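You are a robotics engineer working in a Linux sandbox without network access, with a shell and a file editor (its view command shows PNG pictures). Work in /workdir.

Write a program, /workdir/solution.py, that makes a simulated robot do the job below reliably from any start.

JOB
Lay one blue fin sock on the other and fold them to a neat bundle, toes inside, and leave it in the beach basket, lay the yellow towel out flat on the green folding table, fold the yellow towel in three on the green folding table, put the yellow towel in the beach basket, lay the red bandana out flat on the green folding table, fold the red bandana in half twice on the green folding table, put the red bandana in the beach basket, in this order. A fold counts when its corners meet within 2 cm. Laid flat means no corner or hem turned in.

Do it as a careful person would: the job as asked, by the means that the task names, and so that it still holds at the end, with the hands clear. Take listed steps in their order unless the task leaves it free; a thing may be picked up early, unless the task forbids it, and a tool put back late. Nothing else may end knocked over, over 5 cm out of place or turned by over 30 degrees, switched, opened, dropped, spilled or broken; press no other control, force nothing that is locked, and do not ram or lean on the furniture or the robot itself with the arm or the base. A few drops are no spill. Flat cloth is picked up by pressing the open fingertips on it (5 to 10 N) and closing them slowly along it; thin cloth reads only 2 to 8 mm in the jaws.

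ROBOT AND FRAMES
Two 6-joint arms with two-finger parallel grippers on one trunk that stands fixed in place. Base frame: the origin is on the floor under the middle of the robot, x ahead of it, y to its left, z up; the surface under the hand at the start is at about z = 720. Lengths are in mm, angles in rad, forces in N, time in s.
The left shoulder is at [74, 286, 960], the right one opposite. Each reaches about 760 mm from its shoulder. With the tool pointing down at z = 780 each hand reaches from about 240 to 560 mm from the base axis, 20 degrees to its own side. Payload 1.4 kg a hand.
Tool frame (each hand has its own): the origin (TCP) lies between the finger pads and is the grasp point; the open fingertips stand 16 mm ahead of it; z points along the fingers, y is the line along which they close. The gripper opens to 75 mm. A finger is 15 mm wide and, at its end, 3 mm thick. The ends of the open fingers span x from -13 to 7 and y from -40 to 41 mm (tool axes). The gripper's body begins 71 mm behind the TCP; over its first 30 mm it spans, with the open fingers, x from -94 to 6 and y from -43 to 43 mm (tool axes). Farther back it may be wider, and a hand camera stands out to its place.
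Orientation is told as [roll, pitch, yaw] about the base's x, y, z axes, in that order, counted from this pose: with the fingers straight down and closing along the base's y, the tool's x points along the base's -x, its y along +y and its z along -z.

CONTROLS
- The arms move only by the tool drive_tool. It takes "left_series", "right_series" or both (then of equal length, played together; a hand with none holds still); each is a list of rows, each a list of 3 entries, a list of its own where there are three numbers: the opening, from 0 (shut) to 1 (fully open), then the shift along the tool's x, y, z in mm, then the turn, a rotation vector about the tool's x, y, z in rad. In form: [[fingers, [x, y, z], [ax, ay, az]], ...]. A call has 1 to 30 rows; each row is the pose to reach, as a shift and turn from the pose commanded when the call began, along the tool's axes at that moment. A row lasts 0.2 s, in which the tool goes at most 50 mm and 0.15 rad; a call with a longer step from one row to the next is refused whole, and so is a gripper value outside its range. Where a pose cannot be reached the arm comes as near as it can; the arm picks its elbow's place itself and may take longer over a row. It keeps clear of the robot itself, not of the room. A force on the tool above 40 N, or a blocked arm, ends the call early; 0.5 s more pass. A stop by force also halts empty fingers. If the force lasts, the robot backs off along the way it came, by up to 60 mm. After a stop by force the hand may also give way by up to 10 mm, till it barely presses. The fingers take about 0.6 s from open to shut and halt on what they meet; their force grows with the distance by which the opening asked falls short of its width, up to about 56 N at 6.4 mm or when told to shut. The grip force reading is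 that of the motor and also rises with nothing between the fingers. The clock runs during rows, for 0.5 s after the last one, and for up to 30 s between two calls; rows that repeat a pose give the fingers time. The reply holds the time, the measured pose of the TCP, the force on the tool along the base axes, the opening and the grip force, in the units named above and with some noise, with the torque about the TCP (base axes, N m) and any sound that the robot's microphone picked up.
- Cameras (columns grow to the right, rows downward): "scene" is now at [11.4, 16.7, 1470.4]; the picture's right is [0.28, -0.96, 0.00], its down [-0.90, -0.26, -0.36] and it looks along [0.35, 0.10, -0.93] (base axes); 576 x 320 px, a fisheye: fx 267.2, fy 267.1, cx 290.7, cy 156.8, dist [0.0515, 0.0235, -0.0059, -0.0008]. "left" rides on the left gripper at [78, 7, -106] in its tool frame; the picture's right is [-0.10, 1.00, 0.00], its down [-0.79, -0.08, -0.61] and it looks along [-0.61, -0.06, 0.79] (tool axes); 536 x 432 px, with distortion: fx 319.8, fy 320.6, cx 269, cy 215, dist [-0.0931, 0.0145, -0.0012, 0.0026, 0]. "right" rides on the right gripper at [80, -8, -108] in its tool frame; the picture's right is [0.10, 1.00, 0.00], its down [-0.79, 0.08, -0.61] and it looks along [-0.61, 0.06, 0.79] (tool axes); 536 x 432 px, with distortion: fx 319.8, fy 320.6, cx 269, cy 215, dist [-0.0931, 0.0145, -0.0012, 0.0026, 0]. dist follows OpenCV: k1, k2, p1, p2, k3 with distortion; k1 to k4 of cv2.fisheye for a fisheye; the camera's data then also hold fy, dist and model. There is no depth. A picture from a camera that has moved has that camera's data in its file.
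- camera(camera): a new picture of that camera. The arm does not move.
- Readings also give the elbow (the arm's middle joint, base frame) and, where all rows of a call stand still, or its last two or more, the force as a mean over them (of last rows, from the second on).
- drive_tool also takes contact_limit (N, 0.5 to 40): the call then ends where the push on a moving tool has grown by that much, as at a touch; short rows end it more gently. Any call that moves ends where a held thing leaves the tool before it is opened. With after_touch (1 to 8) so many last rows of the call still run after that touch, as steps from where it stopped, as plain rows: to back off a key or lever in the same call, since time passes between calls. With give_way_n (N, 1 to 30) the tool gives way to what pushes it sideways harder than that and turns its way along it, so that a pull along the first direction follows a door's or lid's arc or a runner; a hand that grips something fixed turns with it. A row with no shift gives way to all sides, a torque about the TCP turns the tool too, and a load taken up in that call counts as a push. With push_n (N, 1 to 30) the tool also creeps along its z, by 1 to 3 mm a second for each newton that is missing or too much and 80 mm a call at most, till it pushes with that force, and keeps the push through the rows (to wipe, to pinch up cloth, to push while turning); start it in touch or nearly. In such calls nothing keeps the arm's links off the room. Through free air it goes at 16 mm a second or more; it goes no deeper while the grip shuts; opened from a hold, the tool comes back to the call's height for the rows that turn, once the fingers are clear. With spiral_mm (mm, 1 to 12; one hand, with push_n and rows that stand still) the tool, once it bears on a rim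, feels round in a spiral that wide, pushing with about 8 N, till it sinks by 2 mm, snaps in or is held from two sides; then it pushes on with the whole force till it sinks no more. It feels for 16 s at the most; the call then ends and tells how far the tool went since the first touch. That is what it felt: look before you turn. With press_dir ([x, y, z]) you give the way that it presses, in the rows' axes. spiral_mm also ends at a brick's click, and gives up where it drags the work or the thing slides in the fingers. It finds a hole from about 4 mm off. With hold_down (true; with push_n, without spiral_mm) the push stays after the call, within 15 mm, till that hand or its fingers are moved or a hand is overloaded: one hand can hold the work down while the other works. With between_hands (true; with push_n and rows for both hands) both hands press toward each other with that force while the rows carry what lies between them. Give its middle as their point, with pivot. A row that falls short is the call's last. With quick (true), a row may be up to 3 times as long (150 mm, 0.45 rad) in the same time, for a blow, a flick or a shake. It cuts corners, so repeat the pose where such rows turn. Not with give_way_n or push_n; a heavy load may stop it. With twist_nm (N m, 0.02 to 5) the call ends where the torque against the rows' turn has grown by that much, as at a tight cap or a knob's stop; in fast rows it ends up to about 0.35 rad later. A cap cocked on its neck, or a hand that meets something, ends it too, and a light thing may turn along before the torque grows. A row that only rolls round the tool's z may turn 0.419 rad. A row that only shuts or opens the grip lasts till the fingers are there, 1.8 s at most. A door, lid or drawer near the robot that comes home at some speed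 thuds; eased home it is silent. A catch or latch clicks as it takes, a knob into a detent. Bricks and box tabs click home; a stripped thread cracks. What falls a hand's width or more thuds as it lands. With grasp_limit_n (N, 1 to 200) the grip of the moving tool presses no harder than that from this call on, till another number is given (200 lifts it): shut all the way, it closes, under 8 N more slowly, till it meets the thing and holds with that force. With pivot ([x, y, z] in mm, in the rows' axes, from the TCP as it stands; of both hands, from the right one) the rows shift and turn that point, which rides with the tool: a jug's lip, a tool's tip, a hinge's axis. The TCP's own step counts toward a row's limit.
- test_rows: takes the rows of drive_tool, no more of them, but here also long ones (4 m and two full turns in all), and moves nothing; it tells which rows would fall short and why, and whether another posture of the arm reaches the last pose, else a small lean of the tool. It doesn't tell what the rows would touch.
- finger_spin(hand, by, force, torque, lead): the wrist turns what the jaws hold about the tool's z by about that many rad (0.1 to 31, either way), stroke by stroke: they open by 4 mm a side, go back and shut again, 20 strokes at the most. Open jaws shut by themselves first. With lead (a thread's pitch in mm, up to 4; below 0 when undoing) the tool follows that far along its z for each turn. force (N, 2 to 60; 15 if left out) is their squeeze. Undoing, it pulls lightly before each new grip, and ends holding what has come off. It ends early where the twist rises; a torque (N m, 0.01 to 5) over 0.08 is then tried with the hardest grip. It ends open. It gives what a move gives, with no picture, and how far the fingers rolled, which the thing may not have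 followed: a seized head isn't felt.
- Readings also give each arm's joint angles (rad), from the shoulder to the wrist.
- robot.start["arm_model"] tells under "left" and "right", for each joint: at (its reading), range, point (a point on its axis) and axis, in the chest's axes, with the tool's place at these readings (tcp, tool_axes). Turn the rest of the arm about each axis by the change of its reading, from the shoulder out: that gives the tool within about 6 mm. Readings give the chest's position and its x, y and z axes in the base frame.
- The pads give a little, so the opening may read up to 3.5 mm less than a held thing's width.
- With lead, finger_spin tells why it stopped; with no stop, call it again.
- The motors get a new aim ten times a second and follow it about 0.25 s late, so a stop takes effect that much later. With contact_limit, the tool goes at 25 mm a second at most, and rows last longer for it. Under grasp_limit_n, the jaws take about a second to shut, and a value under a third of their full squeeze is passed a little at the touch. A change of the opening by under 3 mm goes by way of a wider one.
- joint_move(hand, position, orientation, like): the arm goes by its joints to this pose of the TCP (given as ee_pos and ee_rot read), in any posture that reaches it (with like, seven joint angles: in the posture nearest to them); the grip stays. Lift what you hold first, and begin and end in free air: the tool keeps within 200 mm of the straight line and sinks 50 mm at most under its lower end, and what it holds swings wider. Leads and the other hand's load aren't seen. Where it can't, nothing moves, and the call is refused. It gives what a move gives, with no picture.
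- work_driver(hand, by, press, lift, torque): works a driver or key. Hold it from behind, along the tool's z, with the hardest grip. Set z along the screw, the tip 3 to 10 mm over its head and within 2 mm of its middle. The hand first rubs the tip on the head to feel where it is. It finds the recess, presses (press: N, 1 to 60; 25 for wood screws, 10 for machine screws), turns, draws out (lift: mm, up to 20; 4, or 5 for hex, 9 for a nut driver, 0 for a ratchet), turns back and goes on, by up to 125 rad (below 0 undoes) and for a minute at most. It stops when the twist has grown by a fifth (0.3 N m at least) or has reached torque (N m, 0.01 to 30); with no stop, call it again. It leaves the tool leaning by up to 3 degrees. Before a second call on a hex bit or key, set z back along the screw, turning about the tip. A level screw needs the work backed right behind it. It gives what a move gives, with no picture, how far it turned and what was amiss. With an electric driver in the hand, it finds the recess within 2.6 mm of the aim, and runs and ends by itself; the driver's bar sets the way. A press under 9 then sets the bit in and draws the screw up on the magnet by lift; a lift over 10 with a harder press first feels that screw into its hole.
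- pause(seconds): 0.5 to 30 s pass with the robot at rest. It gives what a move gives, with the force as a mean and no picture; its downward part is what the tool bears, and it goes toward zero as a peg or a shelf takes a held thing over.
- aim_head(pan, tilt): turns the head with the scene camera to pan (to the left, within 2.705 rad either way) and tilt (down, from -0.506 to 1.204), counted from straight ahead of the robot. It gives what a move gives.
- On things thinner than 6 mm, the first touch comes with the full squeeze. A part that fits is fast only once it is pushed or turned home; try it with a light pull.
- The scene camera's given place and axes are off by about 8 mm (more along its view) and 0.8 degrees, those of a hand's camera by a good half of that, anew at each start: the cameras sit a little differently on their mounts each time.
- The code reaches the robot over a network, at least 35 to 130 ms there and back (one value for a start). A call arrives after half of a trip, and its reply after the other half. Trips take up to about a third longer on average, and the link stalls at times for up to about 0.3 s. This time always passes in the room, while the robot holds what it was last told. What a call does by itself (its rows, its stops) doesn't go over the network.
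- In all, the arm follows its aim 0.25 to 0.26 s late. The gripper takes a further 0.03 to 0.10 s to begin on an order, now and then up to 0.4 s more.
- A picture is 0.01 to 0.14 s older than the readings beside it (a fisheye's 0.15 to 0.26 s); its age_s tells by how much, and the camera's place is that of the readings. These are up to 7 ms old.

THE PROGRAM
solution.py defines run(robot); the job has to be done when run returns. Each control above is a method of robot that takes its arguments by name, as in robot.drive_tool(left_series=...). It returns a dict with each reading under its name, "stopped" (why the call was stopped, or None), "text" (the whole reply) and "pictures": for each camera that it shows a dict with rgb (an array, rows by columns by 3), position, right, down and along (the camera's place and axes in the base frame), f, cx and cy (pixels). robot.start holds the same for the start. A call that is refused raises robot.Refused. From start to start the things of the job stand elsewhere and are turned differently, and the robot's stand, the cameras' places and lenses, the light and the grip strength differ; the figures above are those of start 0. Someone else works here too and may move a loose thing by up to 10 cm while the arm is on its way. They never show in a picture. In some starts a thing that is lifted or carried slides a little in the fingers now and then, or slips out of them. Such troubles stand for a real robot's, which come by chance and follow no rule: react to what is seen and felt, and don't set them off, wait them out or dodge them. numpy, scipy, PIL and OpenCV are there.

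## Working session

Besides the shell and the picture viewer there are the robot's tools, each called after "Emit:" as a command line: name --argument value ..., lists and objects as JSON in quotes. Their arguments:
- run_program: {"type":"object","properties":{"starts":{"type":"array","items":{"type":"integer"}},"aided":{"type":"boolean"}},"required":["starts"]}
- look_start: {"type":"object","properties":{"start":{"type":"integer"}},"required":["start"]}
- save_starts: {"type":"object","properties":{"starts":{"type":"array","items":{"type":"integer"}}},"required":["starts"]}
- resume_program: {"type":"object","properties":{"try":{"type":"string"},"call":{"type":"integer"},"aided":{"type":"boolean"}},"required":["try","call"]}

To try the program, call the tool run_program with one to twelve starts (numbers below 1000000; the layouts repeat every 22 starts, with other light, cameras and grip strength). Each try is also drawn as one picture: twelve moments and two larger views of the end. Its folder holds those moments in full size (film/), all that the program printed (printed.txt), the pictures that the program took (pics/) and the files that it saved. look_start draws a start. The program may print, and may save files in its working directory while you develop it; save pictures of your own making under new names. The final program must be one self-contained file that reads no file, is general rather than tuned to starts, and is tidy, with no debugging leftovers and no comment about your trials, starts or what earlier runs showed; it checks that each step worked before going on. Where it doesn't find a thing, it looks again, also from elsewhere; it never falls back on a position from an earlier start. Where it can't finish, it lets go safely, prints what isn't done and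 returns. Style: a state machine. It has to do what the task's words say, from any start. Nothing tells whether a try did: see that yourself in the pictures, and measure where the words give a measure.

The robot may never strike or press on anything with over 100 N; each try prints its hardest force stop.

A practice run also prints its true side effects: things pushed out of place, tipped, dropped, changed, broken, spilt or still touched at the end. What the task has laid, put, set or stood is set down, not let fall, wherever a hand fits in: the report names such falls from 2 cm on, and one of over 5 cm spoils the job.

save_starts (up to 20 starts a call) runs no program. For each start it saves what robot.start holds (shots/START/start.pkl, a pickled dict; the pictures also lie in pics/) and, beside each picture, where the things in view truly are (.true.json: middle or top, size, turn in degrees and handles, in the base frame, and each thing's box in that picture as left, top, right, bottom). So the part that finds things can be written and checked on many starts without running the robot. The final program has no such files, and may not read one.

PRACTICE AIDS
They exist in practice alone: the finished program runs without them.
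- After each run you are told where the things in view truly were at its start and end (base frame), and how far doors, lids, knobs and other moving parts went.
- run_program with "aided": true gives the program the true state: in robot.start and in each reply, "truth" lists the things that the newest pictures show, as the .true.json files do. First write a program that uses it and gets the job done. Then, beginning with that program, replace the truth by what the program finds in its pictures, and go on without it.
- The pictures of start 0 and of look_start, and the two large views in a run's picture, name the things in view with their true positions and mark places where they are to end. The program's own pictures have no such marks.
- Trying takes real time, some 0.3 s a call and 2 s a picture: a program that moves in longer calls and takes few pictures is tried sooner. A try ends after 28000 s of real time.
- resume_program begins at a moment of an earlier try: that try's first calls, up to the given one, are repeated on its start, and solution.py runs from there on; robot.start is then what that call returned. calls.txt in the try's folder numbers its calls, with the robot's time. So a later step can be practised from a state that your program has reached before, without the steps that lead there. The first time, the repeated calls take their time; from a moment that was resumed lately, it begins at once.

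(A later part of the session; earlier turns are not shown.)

```bash
cd /workdir; sed -n 116,168p src/i_spread.py; cat src/f_bench.py
```

```text
        return z - zs[parts[0] & cloth].min() + 4


class SheetHandler(Handler):
    """Lays out the towel or the bandana, and slides it about on the table."""

    def __init__(self, bench, fabric):
        super().__init__(bench, fabric)
        self.released, self.known, self.shunned = [], [], []
        self.diagonal, self.slides = False, 0
        self.way = direction(0.0)
        self.chance = np.random.default_rng(0)

    def look(self):
        sheet = Sheet(self.find()[0], self.fabric)
        show(self.fabric.name, sheet.patch.chart, [], [sheet.patch.outline[sheet.hems > 0.5][::4] + 8 * sheet.patch.normals[sheet.hems > 0.5][::4], [c.point for c, f in sheet.corners if f > 0.5]], self.fabric.colour)  # dbg
        return sheet

    def both(self, steps, **pace):
        """Takes both hands through a list of wishes."""
        self.rig.move(clear_path(steps, {hand: self.rig.pose(hand) for hand in HANDS}), **pace)

    def trail(self, grip, worth):
        """Hangs the cloth from one hand and draws it out across the table, so that a corner comes last."""
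        rig, hand, middle = self.rig, grip.hand, self.bench.middle
        self.take({hand: grip})
        held = rig.pose(hand)
        rig.move({hand: [altered(held, height=HOVER), poise(hand, [max(held[X], 300), held[Y]], 260, held[YAW]),
                         poise(hand, (480, middle), HANG_HEIGHT)]})
        length = min(self.hanging_length([hand]), math.hypot(*self.fabric.sides) - 15)
        start, end = np.array([500, middle - 210 * SIDE[hand]]), np.array([330, middle + 250 * SIDE[hand]])
        note("length", length, lowest(self.fabric.colour, rig), level=2)  # dbg
        path = [poise(hand, start + along * unit(end - start), height)
                for along, height in trailing(length, dist(start, end))]
        rig.move({hand: path[:4]}, speed=380, turn_rate=1.6, quick=True)
        rig.move({hand: path[4:]}, speed=170)
        self.bench.release([hand])
        self.remember([(end, worth)], diagonal=False)
        self.known.append((end + length * unit(start - end), 0.7))

    def remember(self, places, diagonal):
        """Notes where the hands let go, what those holds were worth, and whether they were opposite corners."""
        self.released, self.diagonal = [place for place, _ in places], diagonal
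        self.known = [(place, 1.7 if diagonal else worth) for place, worth in places]
        self.shunned, self.slides = [], 0

    def laying_finish(self, left, right):
        """Where two hands hold the cloth up abreast, and by how much they turn for that."""
        swing = wrap(math.pi / 2 - heading(left.point - right.point))
        if abs(swing) > 1.2:
            return []
        return [(self.aloft() + [0, SIDE[hand] * dist(left.point, right.point) / 2],
                 swing + wrap(-heading(spot.inward) - swing, math.pi)) for hand, spot in zip(HANDS, (left, right))]
# ---------------------------------------------------------------- the table and what the hands do on it

TRAVEL_HEIGHT = 150.0
PINCH_FORCE = 6.0
SLIDE_FORCE = 4.0


def run_through(flags, index):
    """The first and last index of the longest run of true flags that comes near index."""
    labels, count = ndimage.label(flags)
    runs = [np.nonzero(labels == i + 1)[0] for i in range(count)]
    runs = [run for run in runs if run[0] - 30 < index < run[-1] + 30 and len(run) > 100]
    if not runs:
        raise Setback("the green table is not in view")
    return max(runs, key=len)[[0, -1]]


def find_table(chart, basket):
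    """The table's top, as far as it is seen, up to the basket's outer side."""
    green = chart.mask("green")
    cloths = grown(chart.mask("blue") | chart.mask("yellow") | chart.mask("red"), 3)
    share = green.astype(float) / np.maximum((chart.seen & ~cloths | green)[abs(chart.grid[:, 0, 1]) < 400].sum(0), 60)
    xs, ys = chart.grid[0, :, 0], chart.grid[:, 0, 1]
    near, far = run_through(share[abs(ys) < 400].sum(0) > 0.3, np.searchsorted(xs, 400))
    side = np.sign(basket.centre[1])
    covered = (green | (basket.inside(chart.grid) > -25))[:, near:far].mean(1) > 0.15
    right, left = run_through(covered & (side * ys < (side * basket.corners()[:, 1]).max()), np.searchsorted(ys, 0))
    low, high = np.array([xs[near], ys[right]]), np.array([xs[far], ys[left]])
    return Rect((low + high) / 2, 0.0, high - low)


def rim_lines(chart):
    """How much each cell of a chart looks like a piece of the basket's thin teal rim."""
    r, g, b = cv2.GaussianBlur(chart.image, (0, 0), 1).transpose(2, 0, 1)
    teal = (b - r) / (r + g + b + 0.3) * chart.seen
    ridges = np.clip(cv2.morphologyEx(teal, cv2.MORPH_TOPHAT, disc(12 / chart.step)), 0, 0.15)
    return cv2.GaussianBlur(ridges, (0, 0), 4 / chart.step) * shrunk(chart.seen, 3)


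def find_basket(chart):
    """The basket's rim round its weave, on a chart drawn at the rim's height."""
    rim = rim_lines(chart)
    weave = shrunk(grown(chart.mask("tan"), 1), 1)
    parts = pieces(grown(shrunk(weave, 20 / chart.step), 20 / chart.step), 45000 / chart.step**2)
    guesses = [Rect.around(chart.grid[part]) for part in parts]
    fits = [fitted_rim(chart, rim, guess) for guess in guesses if guess.size.max() < 600]
    strength, basket = max(fits, key=lambda fit: fit[0], default=(0.0, None))
    note("rim", [round(f[0], 3) for f in fits])  # dbg
    if strength < 0.08:
        raise Setback("the basket is not in view")
    return basket


def fitted_rim(chart, rim, guess):
    """Moves each side of a guessed rectangle onto the strongest line beside it."""
    best = (-1.0, None)
    shifts = np.arange(-20, 36, 2.0)
    for angle in guess.angle + np.radians(np.arange(-4, 4.1, 0.5)):
        axes = Rect(guess.centre, angle, guess.size).axes
        total, sides = 0.0, np.zeros((2, 2))
        for i, j in itertools.product(range(2), range(2)):
            offsets = (2 * j - 1) * (guess.size[i] / 2 + shifts)
            along = np.linspace(-0.4, 0.4, 60)[:, None] * guess.size[1 - i] * axes[1 - i]
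            strength = chart.at(rim, guess.centre + offsets[:, None, None] * axes[i] + along).mean(1)
            total, sides[i, j] = total + strength.max(), offsets[strength.argmax()]
        if total > best[0]:
            best = total, Rect(guess.centre + sides.mean(1) @ axes, angle, sides[:, 1] - sides[:, 0])
    return best


def matched_rim(chart, basket):
    """The basket moved to where its rim shows on a chart, if that is clearly elsewhere."""
    rim, best = np.float32(rim_lines(chart)), (-1.0, basket)
    reach = int(np.linalg.norm(basket.size) / 2 / chart.step) + 2
    for angle in basket.angle + np.radians(np.arange(-24, 24.1, 1.0)):
        stamp = np.zeros((2 * reach + 1,) * 2, np.float32)
        cv2.polylines(stamp, [np.int32(np.round(Rect((0, 0), angle, basket.size).corners() / chart.step + reach))], True, 1)
        _, score, _, cell = cv2.minMaxLoc(cv2.matchTemplate(rim, stamp / stamp.sum(), cv2.TM_CCORR))
        if score > best[0]:
            best = score, Rect(chart.low + chart.step * (np.array(cell) + reach), angle, basket.size)
    before = rim[abs(basket.inside(chart.grid)) < chart.step / 2].mean()
    note("basket", before * 100, best[0] * 100, best[1].centre - basket.centre, best[1].angle - basket.angle)  # dbg
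    return best[1] if best[0] > max(0.015, 1.5 * before) else basket


class Bench:
    """The table, the basket, and the basic handgrips."""

    RIM_HEIGHT = 40.0

    def __init__(self, rig):
        self.rig = rig
        self.table = None
        self.basket = None

    @property
    def near(self):
        """The x from which on things lie on the table and in view."""
        return max(self.table.corners()[0][0], 200.0)

    @property
    def middle(self):
        """The y of the middle of the working space."""
        return self.midway(275.0)

    @property
    def basket_hand(self):
        return "left" if self.basket.centre[1] > 0 else "right"

    def midway(self, room):
        """The y nearest to between the arms that leaves so much room toward the table's end and the basket."""
        right, left = self.table.corners()[[0, 2], 1]
        if self.basket_hand == "right":
            right = self.basket.corners()[:, 1].max()
        else:
            left = self.basket.corners()[:, 1].min()
        return float(np.clip(0.0, right + room, left - room))

    def by_basket(self, ahead, aside):
        """The place so far from the basket's middle, ahead and away from the robot's middle."""
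        return self.basket.centre + np.array([ahead, aside * SIDE[self.basket_hand]]) @ self.basket.axes

    def over_rim(self, hand, pose):
        """The pose, raised as far as is needed to keep the gripper's body off the basket's rim."""
        if pose is None:
            raise Setback("the basket is out of reach")
        balls = pose_balls(hand, pose)[1:len(TOOL_BALLS)]
        beside = abs(self.basket.inside(balls[:, :2]))
        lows = balls[:, 2] - np.sqrt(np.maximum((balls[:, 3] + 6)**2 - beside**2, 0))
        lowest_point = lows[beside < balls[:, 3] + 6].min(initial=math.inf)
        return altered(pose, rise=max(0.0, TABLE_Z + self.RIM_HEIGHT - lowest_point))

    # -- getting about

    def travel(self, goals, clearance=TRAVEL_HEIGHT):
        """Takes empty hands to these poses, over everything that lies on the table and clear of each other."""
        starts = {hand: self.rig.pose(hand) for hand in HANDS}
        for paths in plan_travel(starts, {**starts, **goals}, clearance):
            self.rig.move(paths, speed=420.0, turn_rate=1.3, quick=True)

    def roomy(self, hand, pose):
        """Whether the arm keeps to the room over the table, or to the robot's own width."""
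        reach = 560.0 if self.table is None else max(560.0, (SIDE[hand] * self.table.corners()[:, 1]).max() + 25)
        balls = pose_balls(hand, pose)
        return (SIDE[hand] * balls[:, 1] + np.minimum(balls[:, 3], 54)).max() < reach

    def parking(self, hand, bearing):
        """The arm drawn in, and swung outward by up to this angle."""
        poses = [stance(hand, ARM_BASE[hand] + 270 * direction(angle * SIDE[hand]), 215, gap=50)
                 for angle in np.arange(bearing, min(bearing, 0.3) - 0.05, -0.1)]
        return next((pose for pose in poses if self.roomy(hand, pose)), poses[-1])

    def park(self, hands=HANDS, wide=False):
        """Swings the arms out of the head camera's view of the table's middle."""
        self.travel({hand: self.parking(hand, 1.2 if wide else 0.55) for hand in hands})
        for hand in hands:
            self.rig.anchor(hand)

    # -- looking

    def overview(self, pan=0.0, height=3.0):
        low, _, high, _ = self.table.corners(margin=30)
        return Chart(self.rig.look_from_head(pan), low, high, 2.0, height)

    def survey(self):
        """Finds the table and the basket."""
        self.park(wide=True)
        views = [self.rig.look_from_head(pan) for pan in (0.6, -0.6, 0.0)][::-1]
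        level, at_rim = ([Chart(view, (120, -1150), (1050, 1150), 3.0, height) for view in views]
                         for height in (0.0, self.RIM_HEIGHT))
        for charts in (level, at_rim):
            for other in charts[1:]:
                charts[0].complete_with(other)
        self.basket = find_basket(at_rim[0])
        self.table = find_table(level[0], self.basket)
        note("table", self.table.centre, self.table.size, "basket", self.basket.centre, self.basket.size, self.basket.angle)  # dbg
        show("survey", at_rim[0], [self.basket.corners(), self.table.corners()])  # dbg

    def track_basket(self):
        """Looks where the basket stands now, from the hand beside it and from the head; returns the hand's view."""
        hand, centre = self.basket_hand, self.basket.centre
        views = [self.rig.look_from_head(0.6 * SIDE[hand]), self.rig.look_from_hand(hand)]
        wide, close = (Chart(view, centre - 390, centre + 390, 3.0, self.RIM_HEIGHT) for view in views)
        wide.complete_with(close)
        self.basket = matched_rim(wide, self.basket)
        show("track", wide, [self.basket.corners()])  # dbg
        return views[1]

    def look_into_basket(self, colour):
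        """The patches of this colour in and round the basket, as a hand's camera sees them from above."""
        hand, centre = self.basket_hand, self.basket.centre
        poses = (self.viewpoint(hand, centre + back * unit(ARM_BASE[hand] - centre), height)
                 for back in sorted(range(-100, 300, 20), key=abs) for height in (340.0, 300.0, 260.0))
        self.travel({hand: self.over_rim(hand, next((pose for pose in poses if pose is not None), None))})
        chart = Chart(self.track_basket(), centre - 330, centre + 330, 2.0, 18.0)
        return chart.patches(colour, 2000, chart.seen & ~chart.mask("weave") & (self.table.inside(chart.grid) > -10))

    def on_table(self, chart):
        """The cells of a chart that show the table's top rather than the basket or the floor."""
        rim = self.basket.corners(margin=6)
        lean = 1 + self.RIM_HEIGHT / 700
        shadow = cv2.convexHull(np.vstack([rim, rim * lean]).astype(np.float32))[:, 0]
        return (self.table.inside(chart.grid) > -8) & ~chart.polygon(shadow) & chart.seen

    def close_look(self, hand, xy, radius=150.0, height=3.0):
        return Chart(self.rig.look_from_hand(hand), xy - radius, xy + radius, 1.0, height)

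    def viewpoint(self, hand, target, height=200.0, twist=0.0):
        """A pose from which the hand's camera sees the target clear of the fingers."""
        yaw = outward(hand, target) + twist
        for tilt in np.arange(-0.25, 1.0, 0.05):
            camera = tool_axes([0, 0, 0, 0.0, tilt, 0.0, 0]) @ [75.0, 0.0, -123.0]
            back = (height + camera[2]) * math.tan(tilt + 0.36) + camera[0]
            pose = stance(hand, target - back * direction(yaw), height, yaw, tilt, JAW, max_tilt=tilt, min_tilt=tilt)
            if pose is not None:
                return pose
        return None

    def calibrate(self):
        """Matches the hands to the head camera, by the socks' outlines and light touches on the table."""
        rig = self.rig
        self.park(wide=True)
        rig.mounts["scene"] = np.zeros(6)
        scene = rig.look_from_head()
        chart = Chart(scene, *self.table.corners()[[0, 2]], 2.0, Calibration.LEVEL - TABLE_Z)
        socks = chart.patches("blue", 8000, self.on_table(chart))
        if not socks:
            raise Setback("the socks are not in view")
        calibration = Calibration(scene, socks)
        middle = np.mean([sock.centre for sock in socks], axis=0)
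        bare = chart.grid[chart.depth(grown(chart.mask("green"), 2) & self.on_table(chart)) > 60][::7]
        for hand in HANDS:
            arm = rig.arms[hand]
            shots = [(middle, 260, 0.0), (middle, 230, -0.8), (middle, 230, 0.8), (middle - [70, 0], 130, 0.0),
                     (middle + [90, 0], 150, 0.4 * SIDE[hand]), (middle, 190, -0.3 * SIDE[hand]), (middle, 330, 0.0)]
            poses = [self.viewpoint(hand, *shot) for shot in shots]
            for pose in [pose for pose in poses if pose is not None][:5]:
                self.travel({hand: pose}, clearance=130)
                rig.wait(0.5)
                calibration.add_picture(arm, rig.snapshot(hand), "blue")
            for wish, tilt in (((280, 130 * SIDE[hand]), 0.0), ((570, 130 * SIDE[hand]), 0.45)):
                spots = (stance(hand, xy, 25, tilt=tilt, max_tilt=PINCH_TILT, gap=10)
                         for xy in bare[np.argsort(dist(bare, wish))][:300])
                pose = next((pose for pose in spots if pose is not None), None)
                if pose is not None:
                    self.travel({hand: pose})
                    if self.touch(hand, pose):
                        calibration.add_touch(arm)
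            self.park([hand])
        if calibration.solve() > 3.0:
            raise Setback("the cameras do not agree on where the socks lie")
        calibration.apply(rig)

    def set_up(self):
        self.survey()
        self.calibrate()
        self.survey()
        return DONE

    def touch(self, hand, pose):
        """Lowers the fingertips until the table holds them up."""
        for height in (-5, -12, -19, -26):
            self.rig.move({hand: altered(pose, height=height)}, speed=60)
            level = self.rig.arms[hand].tip()[2]
            if level - (TABLE_Z + height) > 9:
                return True
        return False

    # -- gripping

    def settle(self, goals, speed=120.0, tolerance=1.5):
        """Moves to these poses and takes out the sideways error that the joints' friction leaves."""
        self.rig.move({hand: [altered(goal, rise=25), goal] for hand, goal in goals.items()}, speed)
        errors = {hand: goal[:2] - self.rig.arms[hand].tip()[:2] for hand, goal in goals.items()}
        return {hand: altered(goal, goal[:2] + np.clip(errors[hand], -8, 8) * (dist(errors[hand], 0) > tolerance))
                for hand, goal in goals.items()}

    def press(self, poses, thickness, force):
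        """Sets the fingertips on the cloth under these poses and presses on it."""
        poses = self.settle({hand: altered(pose, height=thickness + 10) for hand, pose in poses.items()})
        poses = {hand: altered(pose, height=thickness / 2) for hand, pose in poses.items()}
        self.rig.move({hand: [pose, pressing(hand, pose, force)] for hand, pose in poses.items()}, speed=55)

    def slide(self, paths, thickness):
        """Presses the fingertips on the cloth and takes it along these paths."""
        self.travel({hand: altered(path[0], height=HOVER) for hand, path in paths.items()})
        self.press({hand: path[0] for hand, path in paths.items()}, thickness, SLIDE_FORCE)
        self.rig.move({hand: [pressing(hand, pose, SLIDE_FORCE) for pose in path] for hand, path in paths.items()}, speed=80)
        self.rig.move({hand: [path[-1], altered(path[-1], height=HOVER)] for hand, path in paths.items()}, speed=130)

    def pinch(self, poses, thickness, shifts):
        """Presses the open fingertips on the cloth under these poses and closes them slowly along it."""
        rig = self.rig
        self.press(poses, thickness, PINCH_FORCE)
        note("pinch", {h: (rig.arms[h].tip().round(), rig.arms[h].force, round(rig.pose(h)[Z] - TABLE_Z)) for h in poses}, level=2)  # dbg
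        try:
            rig.play({hand: [altered(rig.pose(hand), rig.pose(hand)[:2] + (1 - share) * shifts[hand], gap=share * pose[GAP])
                             for share in (0.72, 0.45, 0.2, 0.0)] for hand, pose in poses.items()})
        except Setback:
            rig.play({hand: [altered(rig.pose(hand), gap=0.0)] for hand in poses})
        note("  width", {h: rig.arms[h].width for h in poses}, level=2)  # dbg

    def release(self, hands, gap=30.0):
        """Opens the hands and lifts them off."""
        opened = {hand: altered(self.rig.pose(hand), gap=min(JAW, self.rig.arms[hand].width + gap)) for hand in hands}
        self.rig.move(opened, speed=70)
        self.rig.move({hand: altered(pose, rise=45) for hand, pose in opened.items()}, speed=120)

    def smooth_out(self, ways, sweep=38.0):
        """Lets go with the inner fingers keeping still, and strokes the pinched cloth outward these ways."""
        paths = {}
        for hand, way in ways.items():
            arm = self.rig.arms[hand]
            gap = arm.width + 22
            poses = [altered(arm.pose, gap=gap)]
            for out in np.linspace(0, sweep, 5):
                place = np.maximum(arm.pose[:2] + (gap / 2 + out) * way, [PLATE_FRONT + 62, -math.inf])
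                try:
                    poses.append(arm.leaned_into_reach(altered(poses[0], place)))
                except Setback:
                    break
            paths[hand] = [altered(pose, rise=gap / 2 * abs(math.sin(pose[ROLL]))) for pose in (poses[:2][-1], poses[-1])]
        self.rig.move({hand: path[0] for hand, path in paths.items()}, speed=60)
        self.rig.move({hand: path[1] for hand, path in paths.items()}, speed=70)
        self.rig.move({hand: [altered(path[1], rise=25), altered(path[1], path[0][:2], rise=45, gap=JAW)]
                       for hand, path in paths.items()}, speed=130)

    def let_go(self):
        """Lays down whatever the hands hold, on the table or in the basket below them, and opens them."""
        rig, lowered = self.rig, {}
        shut = [hand for hand in HANDS if rig.pose(hand)[GAP] < 1]
        for hand in shut:
            pose = rig.pose(hand)
            height = pose[Z] - TABLE_Z
            if self.basket is not None and self.basket.inside(pose[:2]) > -40:
                lowered[hand] = altered(pose, height=min(height, self.RIM_HEIGHT + 10))
            elif height > 30:
                place = np.array([np.clip(pose[X] - 0.4 * height, min(pose[X], 290), 600), pose[Y]])
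                lowered[hand] = poise(hand, place, 20, pose[YAW], lean_of(pose) * (height < 150))
        try:
            if any(rig.arms[hand].holds() for hand in lowered):
                rig.move(lowered, speed=180)
        finally:
            if shut:
                self.release(shut)
```

```bash
cd /workdir; cat src/c_rig.py; cat dev/debug.py dev/common.py dev/seq.py
```

```text
# ---------------------------------------------------------------- the robot

ROW_TIME = 0.2
HEAD_TILT = 1.1
EMPTY = 0.35


class Slid(Setback):
    """A move was stopped because some cloth left the fingers, though they still hold some."""


def true_frame(hand, joints, errors):
    """The TCP and tool axes of an arm with these errors: six joint offsets (mrad), a base shift (mm)."""
    chain, axes = arm_frames(hand, joints + errors[:6] / 1000)
    return chain[4] + errors[6:], axes


class Arm:
    """What is known of one arm: its command, its readings and its calibration."""

    def __init__(self, hand, reply):
        self.hand = hand
        self.errors = np.zeros(9)
        self.anchored = False
        self.read(reply)
        self.resync()

    def read(self, reply):
        q = np.array(reply[self.hand + "_joint angles"], float)[[0, 1, 3, 4, 5, 6]]
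        q[4] = math.pi / 2 - q[4]
        self.joints = q * np.where([1, 0, 0, 0, 1, 1], -SIDE[self.hand], 1.0)
        self.width = float(reply[self.hand + "_width"])
        self.force = np.array(reply[self.hand + "_force"], float)

    def frame(self):
        """The true TCP and tool axes, as far as they are known."""
        return true_frame(self.hand, self.joints, self.errors)

    def tip(self):
        tcp, axes = self.frame()
        return tcp + axes @ TCP_TO_TIP

    def holds(self):
        return self.pose[GAP] < 1 and self.width > EMPTY

    def resync(self, gap=None):
        """Takes the measured pose for the commanded one."""
        chain, axes = arm_frames(self.hand, self.joints)
        self.sent = chain[4], axes
        self.pose = np.array([*self.tip(), *tool_angles(self.frame()[1]), self.width if gap is None else gap])
        self.pose[YAW] = self.joints[0] + wrap(self.pose[YAW] - self.joints[0])

    def joints_for(self, pose):
        return solve_arm(self.hand, pose - np.r_[self.errors[6:], np.zeros(4)])[0] - self.errors[:6] / 1000

    def command_for(self, pose):
        """The TCP and tool axes to command so that the hand truly takes this pose."""
        chain, axes = arm_frames(self.hand, self.joints_for(pose))
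        return chain[4], axes

    def leaned_into_reach(self, pose):
        """The pose, tilted as little as is needed to keep the arm off its limits."""
        for change in sorted(np.arange(-0.6, 1.2, 0.02), key=abs):
            trial = leaned(self.hand, pose, change)
            q = self.joints_for(trial)
            if q[2] > ELBOW_CRANK + 0.3 and abs(q[3]) < 1.5 and plate_gap(self.hand, q) > 8:
                return trial
        raise Setback(f"the {self.hand} arm cannot reach {np.round(pose[:3])}")

    def row_for(self, pose):
        (origin, start), (tcp, axes) = self.sent, self.command_for(pose)
        return [float(np.clip(pose[GAP], 0.0, JAW) / JAW), (start.T @ (tcp - origin)).tolist(),
                Rotation.from_matrix(start.T @ axes).as_rotvec().tolist()]


def hand_view(view, hand, joints, errors, mount):
    """A hand camera's view, put where an arm with these errors really holds it."""
    (read, read_axes), (true, true_axes) = arm_frames(hand, joints), true_frame(hand, joints, errors)
    view = view.remounted(mount)
    turn = true_axes @ read_axes.T
    view.origin, view.axes = true + turn @ (view.origin - read[4]), turn @ view.axes
    return view


class Rig:
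    """Moves the arms by poses of the base frame and takes calibrated pictures."""

    def __init__(self, robot):
        self.robot = robot
        self.arms = {hand: Arm(hand, robot.start) for hand in HANDS}
        self.mounts = {name: np.zeros(6) for name in ("scene",) + HANDS}
        self.table_colours = {name: np.array([90.0, 132.0, 112.0]) for name in self.mounts}
        self.pan = None

    def pose(self, hand):
        return self.arms[hand].pose.copy()

    def read(self, reply):
        for arm in self.arms.values():
            arm.read(reply)
        return reply

    def wait(self, seconds):
        self.read(self.robot.pause(seconds=seconds))

    def move(self, paths, speed=210.0, turn_rate=0.6, quick=False):
        """Takes the hands through their lists of poses together, starting and stopping gently."""
        if any(path is None or any(pose is None for pose in path) for path in paths.values()):
            raise Setback("a part of the way is out of reach")
        paths = {hand: np.atleast_2d(np.array(path, float)) for hand, path in paths.items()}
        legs = max(len(path) for path in paths.values())
        paths = {hand: np.vstack([self.pose(hand), path] + [path[-1]] * (legs - len(path)))
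                 for hand, path in paths.items()}
        steps = np.array([np.diff(path, axis=0) for path in paths.values()])
        spans = np.maximum.reduce([np.linalg.norm(steps[..., :3], axis=-1) / speed,
                                   np.linalg.norm(steps[..., YAW:GAP], axis=-1) / turn_rate,
                                   abs(steps[..., GAP]) / min(speed, 110.0)]).max(0)
        clock = np.r_[0, np.cumsum(np.maximum(spans, 1e-3))]
        count = math.ceil(clock[-1] / ROW_TIME)
        limit = 3.0 if quick else 1.0
        while True:
            pace = np.r_[0.5, np.ones(count - 1), 0.5] if count > 1 else np.ones(1)
            times = clock[-1] * np.cumsum(pace) / pace.sum()
            poses = {hand: [self.arms[hand].leaned_into_reach(np.array([np.interp(t, clock, c) for c in path.T]))
                            for t in times] for hand, path in paths.items()}
            excess = max(max(self.step_sizes(hand, poses[hand])) for hand in poses) / limit
            if excess < 1:
                break
            if count > 150:
                raise Setback("the way is not smooth enough to follow")
            count = math.ceil(count * min(excess, 1.5))
        for part in np.array_split(np.arange(len(times)), math.ceil(len(times) / 30)):
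            try:
                self.play({hand: [poses[hand][i] for i in part] for hand in poses}, quick)
            except Slid:
                lags = sum(dist(np.array(poses[hand])[part, :3], self.pose(hand)[:3]) for hand in poses)
                rest = {hand: poses[hand][part[lags.argmin()]:] for hand in poses}
                return self.move(rest, speed, turn_rate, quick)

    def sweep(self, paths):
        """Takes the hands swiftly through their poses, one to a row wherever a row goes so far."""
        steps = np.max([self.step_sizes(hand, path) for hand, path in paths.items()], axis=0)
        marks = np.concatenate([i + np.linspace(0, 1, math.ceil(step / 2.95) + 1)[1:] for i, step in enumerate(steps)])
        note("sweep", steps, level=2)  # dbg
        self.play({hand: list(np.transpose([np.interp(marks, range(len(path) + 1), column)
                                            for column in np.vstack([self.pose(hand), path]).T]))
                   for hand, path in paths.items()}, quick=True)

    def step_sizes(self, hand, poses):
        """The steps to and between these poses, as shares of what one row may take."""
        arm = self.arms[hand]
        frames = [arm.sent] + [arm.command_for(pose) for pose in poses]
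        return [max(dist(a[0], b[0]) / 49.0, np.linalg.norm(cv2.Rodrigues(a[1].T @ b[1])[0]) / 0.14)
                for a, b in zip(frames, frames[1:])]

    def play(self, poses, quick=False):
        rows = {hand + "_series": [self.arms[hand].row_for(pose) for pose in poses[hand]] for hand in poses}
        try:
            reply = self.read(self.robot.drive_tool(**rows, **({"quick": True} if quick else {})))
        except self.robot.Refused as refusal:
            raise Setback(f"a move was refused: {refusal}") from None
        trouble = reply["stopped"] or ("out of reach" if "out of reach" in reply["text"] else None)
        for hand, path in poses.items():
            arm = self.arms[hand]
            arm.pose, arm.sent = path[-1], arm.command_for(path[-1])
            if trouble:
                arm.resync(path[-1][GAP])
                arm.anchored = False
            note("   ", hand[0], np.round(path[-1], 2), "off", np.round(arm.tip() - path[-1][:3]), "F", arm.force, "w", arm.width, level=2)  # dbg
        if trouble and "left the tool" in trouble and all(self.arms[hand].holds() for hand in poses):
            raise Slid("the cloth slid in the fingers")
        if trouble:
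            raise Setback(f"a move fell short: {trouble}")

    def anchor(self, hand):
        """Commands the present pose outright, since rows only ever count from the last command."""
        arm = self.arms[hand]
        if not arm.anchored:
            tcp, axes = arm.sent
            angles = Rotation.from_matrix(axes @ FINGERS_DOWN).as_euler("xyz")
            try:
                self.read(self.robot.joint_move(hand=hand, position=tcp.tolist(), orientation=angles.tolist()))
                arm.anchored = True
            except self.robot.Refused:
                arm.resync(arm.pose[GAP])
            note("anchor", hand, arm.anchored, arm.tip() - arm.pose[:3])  # dbg

    def snapshot(self, camera):
        """A picture with the camera's place as the robot tells it."""
        view = View(self.robot.camera(camera=camera)["pictures"][camera])
        self.table_colours[camera] = view.balance(self.table_colours[camera])
        return view

    def look_from_head(self, pan=0.0):
        if pan != self.pan:
            self.read(self.robot.aim_head(pan=pan, tilt=HEAD_TILT))
            self.pan = pan
        self.wait(0.5)
        view = self.snapshot("scene").remounted(self.mounts["scene"])
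        layer = np.zeros(view.hidden.shape, np.uint8)
        for hand, arm in self.arms.items():
            balls = arm_balls(hand, arm.joints + arm.errors[:6] / 1000) + np.r_[arm.errors[6:], 0]
            balls[:2, 3] += arm.width / 2
            for ball, (u, v) in zip(balls, view.pixels(balls[:, :3])):
                radius = 1.15 * view.focal[0] * min(ball[3], 46) / dist(ball[:3], view.origin)
                cv2.circle(layer, (int(u), int(v)), int(radius), 1, -1)
        front = np.linspace([PLATE_FRONT + 4, -412, 895], [PLATE_FRONT + 4, 412, 895], 12)
        plate = view.pixels(np.vstack([front, front[::-1] - [200, 0, 0]]))
        cv2.fillPoly(layer, [plate[plate[:, 0] > -1e3].astype(np.int32)], 1)
        view.hidden = layer > 0
        return view

    def look_from_hand(self, hand):
        arm = self.arms[hand]
        view = hand_view(self.snapshot(hand), hand, arm.joints, arm.errors, self.mounts[hand])
        view.hidden = gripper_mask(view, *arm.frame(), arm.width)
        return view


def gripper_mask(view, tcp, axes, width):
    """The pixels of a hand camera's picture that show its own gripper."""
    layer = np.zeros(view.hidden.shape, np.uint8)
    finger = np.array([[9, -2, 18], [9, 6, 18], [-14, -2, 16], [-14, 12, 8], [-75, -2, -70],
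                       [-75, 42, -70], [-12, 42, -70], [-12, -2, -70]], float)
    solids = [(finger + [0, width / 2, 0]) * [1, side, 1] for side in (-1, 1)]
    solids.append(np.array(list(itertools.product((-96, 6), (-56, 56), (-62, -75))), float))
    for solid in solids:
        corners = view.pixels(tcp + solid @ axes.T)
        cv2.fillConvexPoly(layer, cv2.convexHull(corners[corners[:, 0] > -1e3].astype(np.int32)), 1)
    plain = np.any([coloured(view.image, name) for name in ("green", "blue", "yellow", "red")], axis=0)
    plain = grown(shrunk(plain | (view.image.min(-1) > 0.95), 2), 2)
    return grown((grown(layer, 14) & ~plain) | shrunk(layer, 35), 2)
"""development aids: log file, annotated pictures, robot proxy"""
import os, time, pickle, numpy as np, cv2
np.set_printoptions(suppress=True, precision=2, linewidth=220)
S = dict(n=0, t=0.0, truth={}, k=0, live=False, t0=time.time(), log=[], quiet=False)
def note(*a, level=1):
    line = '[%d %.0fs] ' % (S['n'], S['t']) + ' '.join(('%.2f' % x) if isinstance(x, (float, np.floating)) else str(x).replace('\n', '') for x in a)
    if not S['live']:
        if level < 2 and not S['quiet']: print(line)
        return
    open('full.txt', 'a').write(line + '\n')
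    if level < 2: open('log.txt', 'a').write(line + '\n')
COL = [(255, 0, 255), (255, 255, 0), (0, 140, 255), (255, 255, 255), (0, 0, 0), (0, 255, 0)]
def draw(chart, lines=(), points=(), size=None, text=''):
    im = (chart.image * 130).clip(0, 255).astype('u1')[..., ::-1].copy()
    im[~chart.seen] = im[~chart.seen] // 2 + np.array([50, 0, 50], 'u1')
    k = chart.step if size is None else size / max(im.shape[:2])
    im = cv2.resize(im, None, fx=k, fy=k, interpolation=cv2.INTER_LINEAR)
    P = lambda p: np.round((chart.cells(np.asarray(p, float)[..., :2]) + 0.5) * k - 0.5).astype(np.int32)
    for i, l in enumerate(lines):
        if l is not None and len(l): cv2.polylines(im, [P(l)], True, COL[i % 6], 1)
    for i, p in enumerate(points):
        if p is not None and len(p):
            for q in np.atleast_2d(p): cv2.circle(im, tuple(int(v) for v in P(q)), 3, COL[i % 6], -1)
    im = np.ascontiguousarray(im.transpose(1, 0, 2)[::-1, ::-1])
    cv2.putText(im, text, (3, 16), 0, 0.55, (255, 255, 255), 1, cv2.LINE_AA)
    return im
def own(name):
    t = truth(name)
    return np.array(t[0]['own_corners']) if t else np.zeros((0, 3))
def nearest(name, p):
    c = own(name)
    if not len(c): return None
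    d = np.linalg.norm(c - p, axis=1); return '#%d:%.0f' % (d.argmin(), d.min())
def lowest(name, rig):
    c = own(name)
    return round(max(a.tip()[2] for a in rig.arms.values()) - c[:, 2].min()) if len(c) else None
def show(name, chart, lines=(), points=(), colour=None):
    points = list(points) + [None] * (2 - len(points)) + [own(colour)]
    if not S['live']:
        S['last'] = draw(chart, lines, points, text=name); return
    os.makedirs('dbg', exist_ok=True); S['k'] += 1
    cv2.imwrite('dbg/%03d_%04d_%s.jpg' % (S['k'], S['n'], name.replace(' ', '_')), draw(chart, lines, points, text='%d %s' % (S['n'], name)))
def truth(name):
    return S['truth'].get(name)
class Proxy:
    def __init__(self, robot, n=0):
        self.r = robot; self.start = robot.start; self.Refused = robot.Refused; S['live'] = True; S['n'] = n; self.last = robot.start
        self.eat(robot.start)
    def eat(self, r):
        if 'time' in r: S['t'] = r['time']; self.last = r
        T = {}
        for t in r.get('truth', []) or []:
            if 'own_corners' in t: T.setdefault(t['name'].split()[0], []).append(t)
        S['truth'].update(T)
    def __getattr__(self, name):
        def f(**kw):
            if time.time() - S['t0'] > V.get('real', 1e9) or os.path.exists('/workdir/dev/STOP'): raise TimeoutError('out of real time')
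            r = getattr(self.r, name)(**kw); S['n'] += 1; self.eat(r)
            if r.get('stopped'): note('STOPPED', r['stopped'])
            if name == 'camera':
                os.makedirs('meta', exist_ok=True)
                c = kw['camera']
                pickle.dump(dict(camera=c, picture=r['pictures'][c], truth=r.get('truth'),
                                 reply={k: v for k, v in self.last.items() if k not in ('pictures', 'text', 'truth')}), open('meta/%04d.pkl' % S['n'], 'wb'))
            else:
                extra = [l for l in r['text'].split('\n') if not l.startswith(('left_', 'right_', 'chest', 'head', 'time', 'stop', 'left joints allow', 'right joints allow'))]
                if extra: note('TEXT', extra)
            return r
        return f
V={}
PICS=[]
def shots(rig,hs=('left','right')):
    if V.get('shots'):
        for h in hs: PICS.append(rig.snapshot(h).rgb[20:330,60:480])
def true_state(colour, points=None):
    t = truth(colour)
    if not t: return ''
    C = np.array(t[0]['own_corners']); s = 'T open %.2f top %d sides %s z %s' % (t[0]['lies_open'], t[0]['top_z'] - 720, np.linalg.norm((C - np.roll(C, 1, 0))[:, :2], axis=1).round(), (C[:, 2] - 720).round())
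    if points is not None and t[0]['lies_open'] > 0.9: s += ' in %s' % np.linalg.norm(np.array(points)[:, None] - C[:, :2], axis=-1).min(1).round()
    return s
def true_local(colour, origin, way):
    t = truth(colour)
    if not t: return ''
    C = np.vstack([k['own_corners'] for k in t]); A = np.array([way, [-way[1], way[0]]])
    return 'T %s top %d' % (np.column_stack([(C[:, :2] - origin) @ A.T, C[:, 2] - 720]).round().astype(int).tolist(), max(k['top_z'] for k in t) - 720)
import debug, traceback, pickle
START=int(os.getcwd().split('start')[-1].split('_')[0]) if 'start' in os.getcwd() else -1
def corners(name): return np.array(debug.truth(name)[0]['own_corners'])
def snap(b,name,pan=0.0):
    c=b.overview(pan); show(name,c,[],[np.array(t['own_corners']) for k in('yellow','red','blue') for t in debug.truth(k) or []]); return c
def setup(robot):
    b=Bench(Rig(robot)); f=f'/workdir/dev/cache/{START}.pkl'
    if os.path.exists(f):
        b.rig.mounts,E,b.table,b.basket=pickle.load(open(f,'rb')); b.table=Rect(*b.table); b.basket=Rect(*b.basket)
        for h,a in b.rig.arms.items(): a.errors=E[h]; a.resync()
        b.park()
    else:
        b.survey(); b.calibrate(); b.survey()
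        pickle.dump((b.rig.mounts,{h:a.errors for h,a in b.rig.arms.items()},*[(r.centre,r.angle,r.size) for r in (b.table,b.basket)]),open(f,'wb'))
    return b
def toss(b,xy,to=None,h=None,z=0):
    to=b.basket.centre-[70,0] if to is None else to
    h=h or ('right' if b.basket.centre[1]<0 else 'left'); p=stance(h,xy,z,gap=60); b.travel({h:altered(p,height=60)}); b.rig.move({h:altered(p,height=z-6)},speed=120); b.rig.play({h:[altered(p,height=z-6,gap=0)]})
    q=stance(h,to,250); b.rig.move({h:[altered(p,height=250,gap=0),q,stance(h,to,60)]},speed=240); b.rig.move({h:altered(b.rig.pose(h),gap=60)})
def run(robot):
    robot=debug.Proxy(robot)
    try: experiment(robot)
    except Exception: note(traceback.format_exc()[-600:].replace('\n',' | ').replace('  ','').replace('^','').replace('~',''))
    note('real',debug.time.time()-debug.S['t0'])
def letgo(b):
    rig=b.rig
    hs=[h for h in HANDS if rig.pose(h)[GAP]<1]
    if hs:
        if max(rig.pose(h)[2] for h in hs)>760: rig.move({h:poise(h,[np.clip(rig.pose(h)[0]-0.4*(rig.pose(h)[2]-720),260,520),rig.pose(h)[1]],25,rig.pose(h)[3]) for h in hs})
        b.release(hs)
def quad(s):
    return np.array([min((c.point for c,f in s.corners),key=lambda c:dist(c,p)) for p in Rect.around(s.patch.outline).corners()])
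def choice(P,i,j,share,twist=-0.5,bite=33.):
    o={0:1,1:0,2:3,3:2} if {i,j} in({0,3},{1,2}) else {0:3,3:0,1:2,2:1}
    return [Spot(P[k],unit(P[k-1]-P[k])+unit(P[(k+1)%4]-P[k]),bite,0.55,True) for k in(i,j)],[P[k]+share*(P[o[k]]-P[k]) for k in (i,j)],twist
def report(sp,tag):
    fab=sp.fabric; s=sp.look(); C=corners(fab.colour); R=Rect.around(s.patch.outline)
    note(tag,'open',debug.truth(fab.colour)[0]['lies_open'],'flat',s.flat(),[round(f,2) for c,f in s.corners],dist(C,np.roll(C,1,0)).round(),R.size.round(),s.patch.area/R.size.prod(),*([C] if s.flat() or 'FOLD' in tag else []))
    return s
def photo(b,xy):
    h='left' if xy[1]>0 else 'right'; b.park([OTHER[h]]); b.travel({h:b.viewpoint(h,np.array(xy[:2]),150)}); b.rig.snapshot(h)
def popq():
    import json
    L=open('/workdir/dev/queue.txt').read().split('\n'); open('/workdir/dev/queue.txt','w').write('\n'.join(L[1:])); open('variant.txt','w').write(L[0]); return eval('dict('+L[0]+')')
from debug import PICS
V.update(stretch=0,over=0,H=103,slack=8,bump=0.4,t0=0.5,low=7,sweep=35,bite1=(33,45),bite2=(44,56),steady=1,shots=1)
def top(sp,tag):
    s=sp.look(); t=debug.truth(sp.fabric.colour)[0]; C=np.array(t['own_corners']); note(tag,C,t['lies_open'],t['top_z'],Rect.around(s.patch.outline).size)
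    ch=Chart(sp.rig.look_from_head(),s.patch.centre-[200,270],s.patch.centre+[200,270],1.0); PICS.append(debug.draw(ch,[],[None,None,C])[...,::-1]); return s
def flush():
    o=[cv2.resize(p,(315,232),interpolation=cv2.INTER_AREA) for p in PICS]; PICS.clear()
    while len(o)%5: o.append(o[0]*0)
    if o: cv2.imwrite('row%03d.png'%debug.S['n'],np.vstack([np.hstack(o[i:i+5]) for i in range(0,len(o),5)])[...,::-1])
def squeeze(rig,s):
    for a in rig.arms.values(): a.shut=s
"""seq.py width cols run starts... : the looks at the sheets, labelled with the action before"""
import sys,cv2,numpy as np,glob,re,os
w=int(sys.argv[1]); n=int(sys.argv[2]); out=[]
for s in sys.argv[4:]:
    s,_,rng=s.partition(':'); lo,hi=(map(int,rng.split('-')) if rng else (0,99999))
    R=f'/workdir/runs/{sys.argv[3]}_start{s}'; ev=[(int(m[1]),m[2]) for l in open(R+'/log.txt') if (m:=re.match(r'\[(\d+) \d+s\] (pair|single|slide|fold|SETBACK|brush|tug|smooth|shift|stow|lay )',l))]; last=0
    for f in sorted(glob.glob(R+'/dbg/*.jpg')):
        if not re.search('('+os.environ.get('K','towel|bandana')+')'+r'\w*\.jpg',f): continue
        k=int(f.split('/')[-1].split('_')[1]); a='+'.join(e[:4] for i,e in ev if last<=i<k); last=k
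        if not lo<=k<=hi or (not a and out): continue
        im=cv2.imread(f); H,W=im.shape[:2]; im=im[max(0,H-660):H-30,max(0,W//2-440):W//2+340]
        im=cv2.resize(im,(w,int(w*0.8)),interpolation=cv2.INTER_AREA); cv2.putText(im,f'{s} {k} {a}',(3,12),0,0.42,(255,255,255),1,cv2.LINE_AA); out.append(im)
while len(out)%n: out.append(out[0]*0)
cv2.imwrite('/workdir/tmp/a.png',np.vstack([np.hstack(out[i:i+n]) for i in range(0,len(out),n)]))
```

```bash
cd /workdir; for s in 0 1 2 3 4 6 7 8 10 11 14 20; do echo "== $s"; grep -E "STATE|SETBACK|STOPPED|TEXT" runs/057_start$s/log.txt | grep -v "setback$" | W=170 dev/lg | awk '{k=$0; sub(/^\[[^]]*\] /,"",k); if(k!=p) print; p=k}' | sed 's/STATE //' | cut -c1-200 | head -24; done
```

```text
== 0
[45 68s] lay one sock on the other DONE
[61 89s] fold the toes in DONE
[77 110s] fold the cuffs over DONE
[93 140s] put the socks in the basket DONE
[97 143s] check the socks in the basket DONE
[104 149s] make room for the towel DONE
[255 406s] lay the towel out flat DONE
[284 449s] fold the towel once DONE
[307 485s] TEXT [right hand out of reach approached as far as the arm can: row 3 row 3: joint 6 at its end 1 is at the shoulder; short by 7.0 mm and 0.0 rad]
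[307 485s] SETBACK a move fell short: out of reach
[312 492s] fold the towel again DONE
[337 530s] put the towel in the basket DONE
[341 533s] check the towel in the basket DONE
[420 667s] lay the bandana out flat DONE
[448 706s] fold the bandana once DONE
[454 719s] TEXT ["right hand out of reach approached as far as the arm can: row 27 row 27: the arm would meet the robots body; short by 7.0 mm and 0.035 rad"]
[454 719s] SETBACK a move fell short: out of reach
[459 725s] fold the bandana again UNDONE
== 1
[32 49s] lay one sock on the other DONE
[48 68s] fold the toes in DONE
[64 90s] fold the cuffs over DONE
[80 119s] put the socks in the basket DONE
[84 122s] check the socks in the basket DONE
[88 127s] make room for the towel DONE
[106 157s] STOPPED stopped in row 17 left hand: the held thing left the tool; the commanded pose is now the measured one
[106 157s] SETBACK a move fell short: stopped in row 17 left hand: the held thing left the tool; the commanded pose is now the measured one
[193 302s] lay the towel out flat DONE
[221 343s] fold the towel once DONE
[250 386s] fold the towel again DONE
[259 404s] STOPPED stopped in row 9 left hand: the arm was blocked; the commanded pose is now the measured one
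[259 404s] SETBACK a move fell short: stopped in row 9 left hand: the arm was blocked; the commanded pose is now the measured one
[279 430s] put the towel in the basket DONE
[283 433s] check the towel in the basket DONE
[289 439s] SETBACK the bandana is not where it was seen
[314 486s] STOPPED stopped in row 3 left hand: the held thing left the tool; the commanded pose is now the measured one
[337 521s] SETBACK the bandana is not where it was seen
[404 646s] STOPPED stopped in row 8 left hand: the arm was blocked; the commanded pose is now the measured one
[404 646s] SETBACK a move fell short: stopped in row 8 left hand: the arm was blocked; the commanded pose is now the measured one
== 2
[32 46s] lay one sock on the other DONE
[48 68s] fold the toes in DONE
[64 88s] fold the cuffs over DONE
[80 114s] put the socks in the basket DONE
[84 118s] check the socks in the basket DONE
[97 150s] away DONE
[212 349s] TEXT ["left hand out of reach approached as far as the arm can: row 3 row 3: the arm would meet the robots body; short by 4.0 mm and 0.035 rad"]
[212 349s] SETBACK a move fell short: out of reach
[373 630s] STOPPED stopped in row 7 left hand: the held thing left the tool; the commanded pose is now the measured one
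[373 630s] SETBACK a move fell short: stopped in row 7 left hand: the held thing left the tool; the commanded pose is now the measured one
[394 663s] TEXT ["left hand out of reach approached as far as the arm can: row 3 row 3: the arm would meet the robots body; short by 5.0 mm and 0.035 rad"]
[394 663s] SETBACK a move fell short: out of reach
[437 722s] TEXT ["left hand out of reach approached as far as the arm can: row 4 row 4: the arm would meet the robots body; short by 5.0 mm and 0.017 rad"]
[437 722s] SETBACK a move fell short: out of reach
== 3
[32 46s] lay one sock on the other DONE
[48 66s] fold the toes in DONE
[64 86s] fold the cuffs over DONE
[80 108s] put the socks in the basket DONE
[84 111s] check the socks in the basket DONE
[112 168s] make room for the towel DONE
[189 294s] STOPPED stopped in row 3 left hand: the held thing left the tool; the commanded pose is now the measured one
[246 379s] lay the towel out flat DONE
[275 422s] fold the towel once DONE
[304 465s] fold the towel again DONE
[330 508s] put the towel in the basket DONE
[334 511s] check the towel in the basket DONE
== 4
[32 49s] lay one sock on the other DONE
[48 70s] fold the toes in DONE
[64 92s] fold the cuffs over DONE
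[80 127s] put the socks in the basket DONE
[84 130s] check the socks in the basket DONE
[100 166s] make room for the towel DONE
[219 357s] lay the towel out flat DONE
[248 402s] fold the towel once DONE
[277 446s] fold the towel again DONE
[303 488s] put the towel in the basket DONE
[307 491s] check the towel in the basket DONE
== 6
[32 47s] lay one sock on the other DONE
[48 66s] fold the toes in DONE
[64 88s] fold the cuffs over DONE
[80 123s] put the socks in the basket DONE
[84 127s] check the socks in the basket DONE
[97 154s] away DONE
[122 191s] STOPPED stopped in row 3 right hand: the held thing left the tool; the commanded pose is now the measured one
[383 611s] TEXT ["left hand out of reach approached as far as the arm can: row 2 row 2: the arm would meet the robots body; short by 8.0 mm and 0.017 rad"]
[383 611s] SETBACK a move fell short: out of reach
== 7
[32 49s] lay one sock on the other DONE
[48 69s] fold the toes in DONE
[64 92s] fold the cuffs over DONE
[80 118s] put the socks in the basket DONE
[84 122s] check the socks in the basket DONE
[88 126s] make room for the towel DONE
[161 244s] lay the towel out flat DONE
[190 290s] fold the towel once UNDONE
== 8
[6 6s] SETBACK no sock lies flat by itself
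== 10
[32 46s] lay one sock on the other DONE
[48 66s] fold the toes in DONE
[64 87s] fold the cuffs over DONE
[80 121s] put the socks in the basket DONE
[84 124s] check the socks in the basket DONE
[88 128s] make room for the towel DONE
[239 376s] lay the towel out flat DONE
[250 396s] fold the towel once UNDONE
[307 491s] lay the towel out flat DONE
[317 508s] fold the towel once UNDONE
[374 605s] lay the towel out flat DONE
[385 624s] fold the towel once UNDONE
[409 660s] lay the towel out flat DONE
[415 666s] TEXT ["left hand out of reach approached as far as the arm can: row 2 row 2: the arm would meet the robots body; short by 10.0 mm and 0.0 rad"]
[415 666s] SETBACK a move fell short: out of reach
[424 678s] TEXT ["left hand out of reach approached as far as the arm can: row 3 row 3: the arm would meet the robots body; short by 6.0 mm and 0.0 rad"]
[424 678s] SETBACK a move fell short: out of reach
[433 689s] TEXT ["left hand out of reach approached as far as the arm can: row 2 row 2: the arm would meet the robots body; short by 5.0 mm and 0.0 rad" "right hand out o
[433 689s] SETBACK a move fell short: out of reach
[442 700s] TEXT ["left hand out of reach approached as far as the arm can: row 2 row 2: the arm would meet the robots body; short by 8.0 mm and 0.0 rad"]
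[442 700s] SETBACK a move fell short: out of reach
[451 711s] TEXT ["left hand out of reach approached as far as the arm can: row 2 row 2: the arm would meet the robots body; short by 6.0 mm and 0.0 rad" "right hand out o
[451 711s] SETBACK a move fell short: out of reach
[460 722s] TEXT ["left hand out of reach approached as far as the arm can: row 2 row 2: the arm would meet the robots body; short by 8.0 mm and 0.0 rad" "right hand out o
== 11
[32 48s] lay one sock on the other DONE
[48 67s] fold the toes in DONE
[64 88s] fold the cuffs over DONE
[80 118s] put the socks in the basket DONE
[84 121s] check the socks in the basket DONE
[97 142s] away DONE
[425 700s] STOPPED stopped in row 3 left hand: the force on the tool passed its limit at 40 N the readings are from after the stop; the commanded pose is now the measured
[425 700s] SETBACK a move fell short: stopped in row 3 left hand: the force on the tool passed its limit at 40 N the readings are from after the stop; the commanded pose 
== 14
[32 46s] lay one sock on the other DONE
[48 66s] fold the toes in DONE
[64 87s] fold the cuffs over DONE
[80 116s] put the socks in the basket DONE
[84 119s] check the socks in the basket DONE
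[106 148s] away DONE
== 20
[32 45s] lay one sock on the other DONE
[48 65s] fold the toes in DONE
[64 86s] fold the cuffs over DONE
[80 111s] put the socks in the basket DONE
[84 114s] check the socks in the basket DONE
[106 149s] away DONE
[198 299s] lay the bandana out flat DONE
[218 324s] fold the bandana once DONE
[250 371s] fold the bandana again DONE
[267 397s] put the bandana in the basket DONE
[271 399s] check the bandana in the basket DONE
```

```bash
cd /workdir; K=bandana python3 dev/seq.py 240 8 057 2 6 11 14
```

```text
(no output)
```

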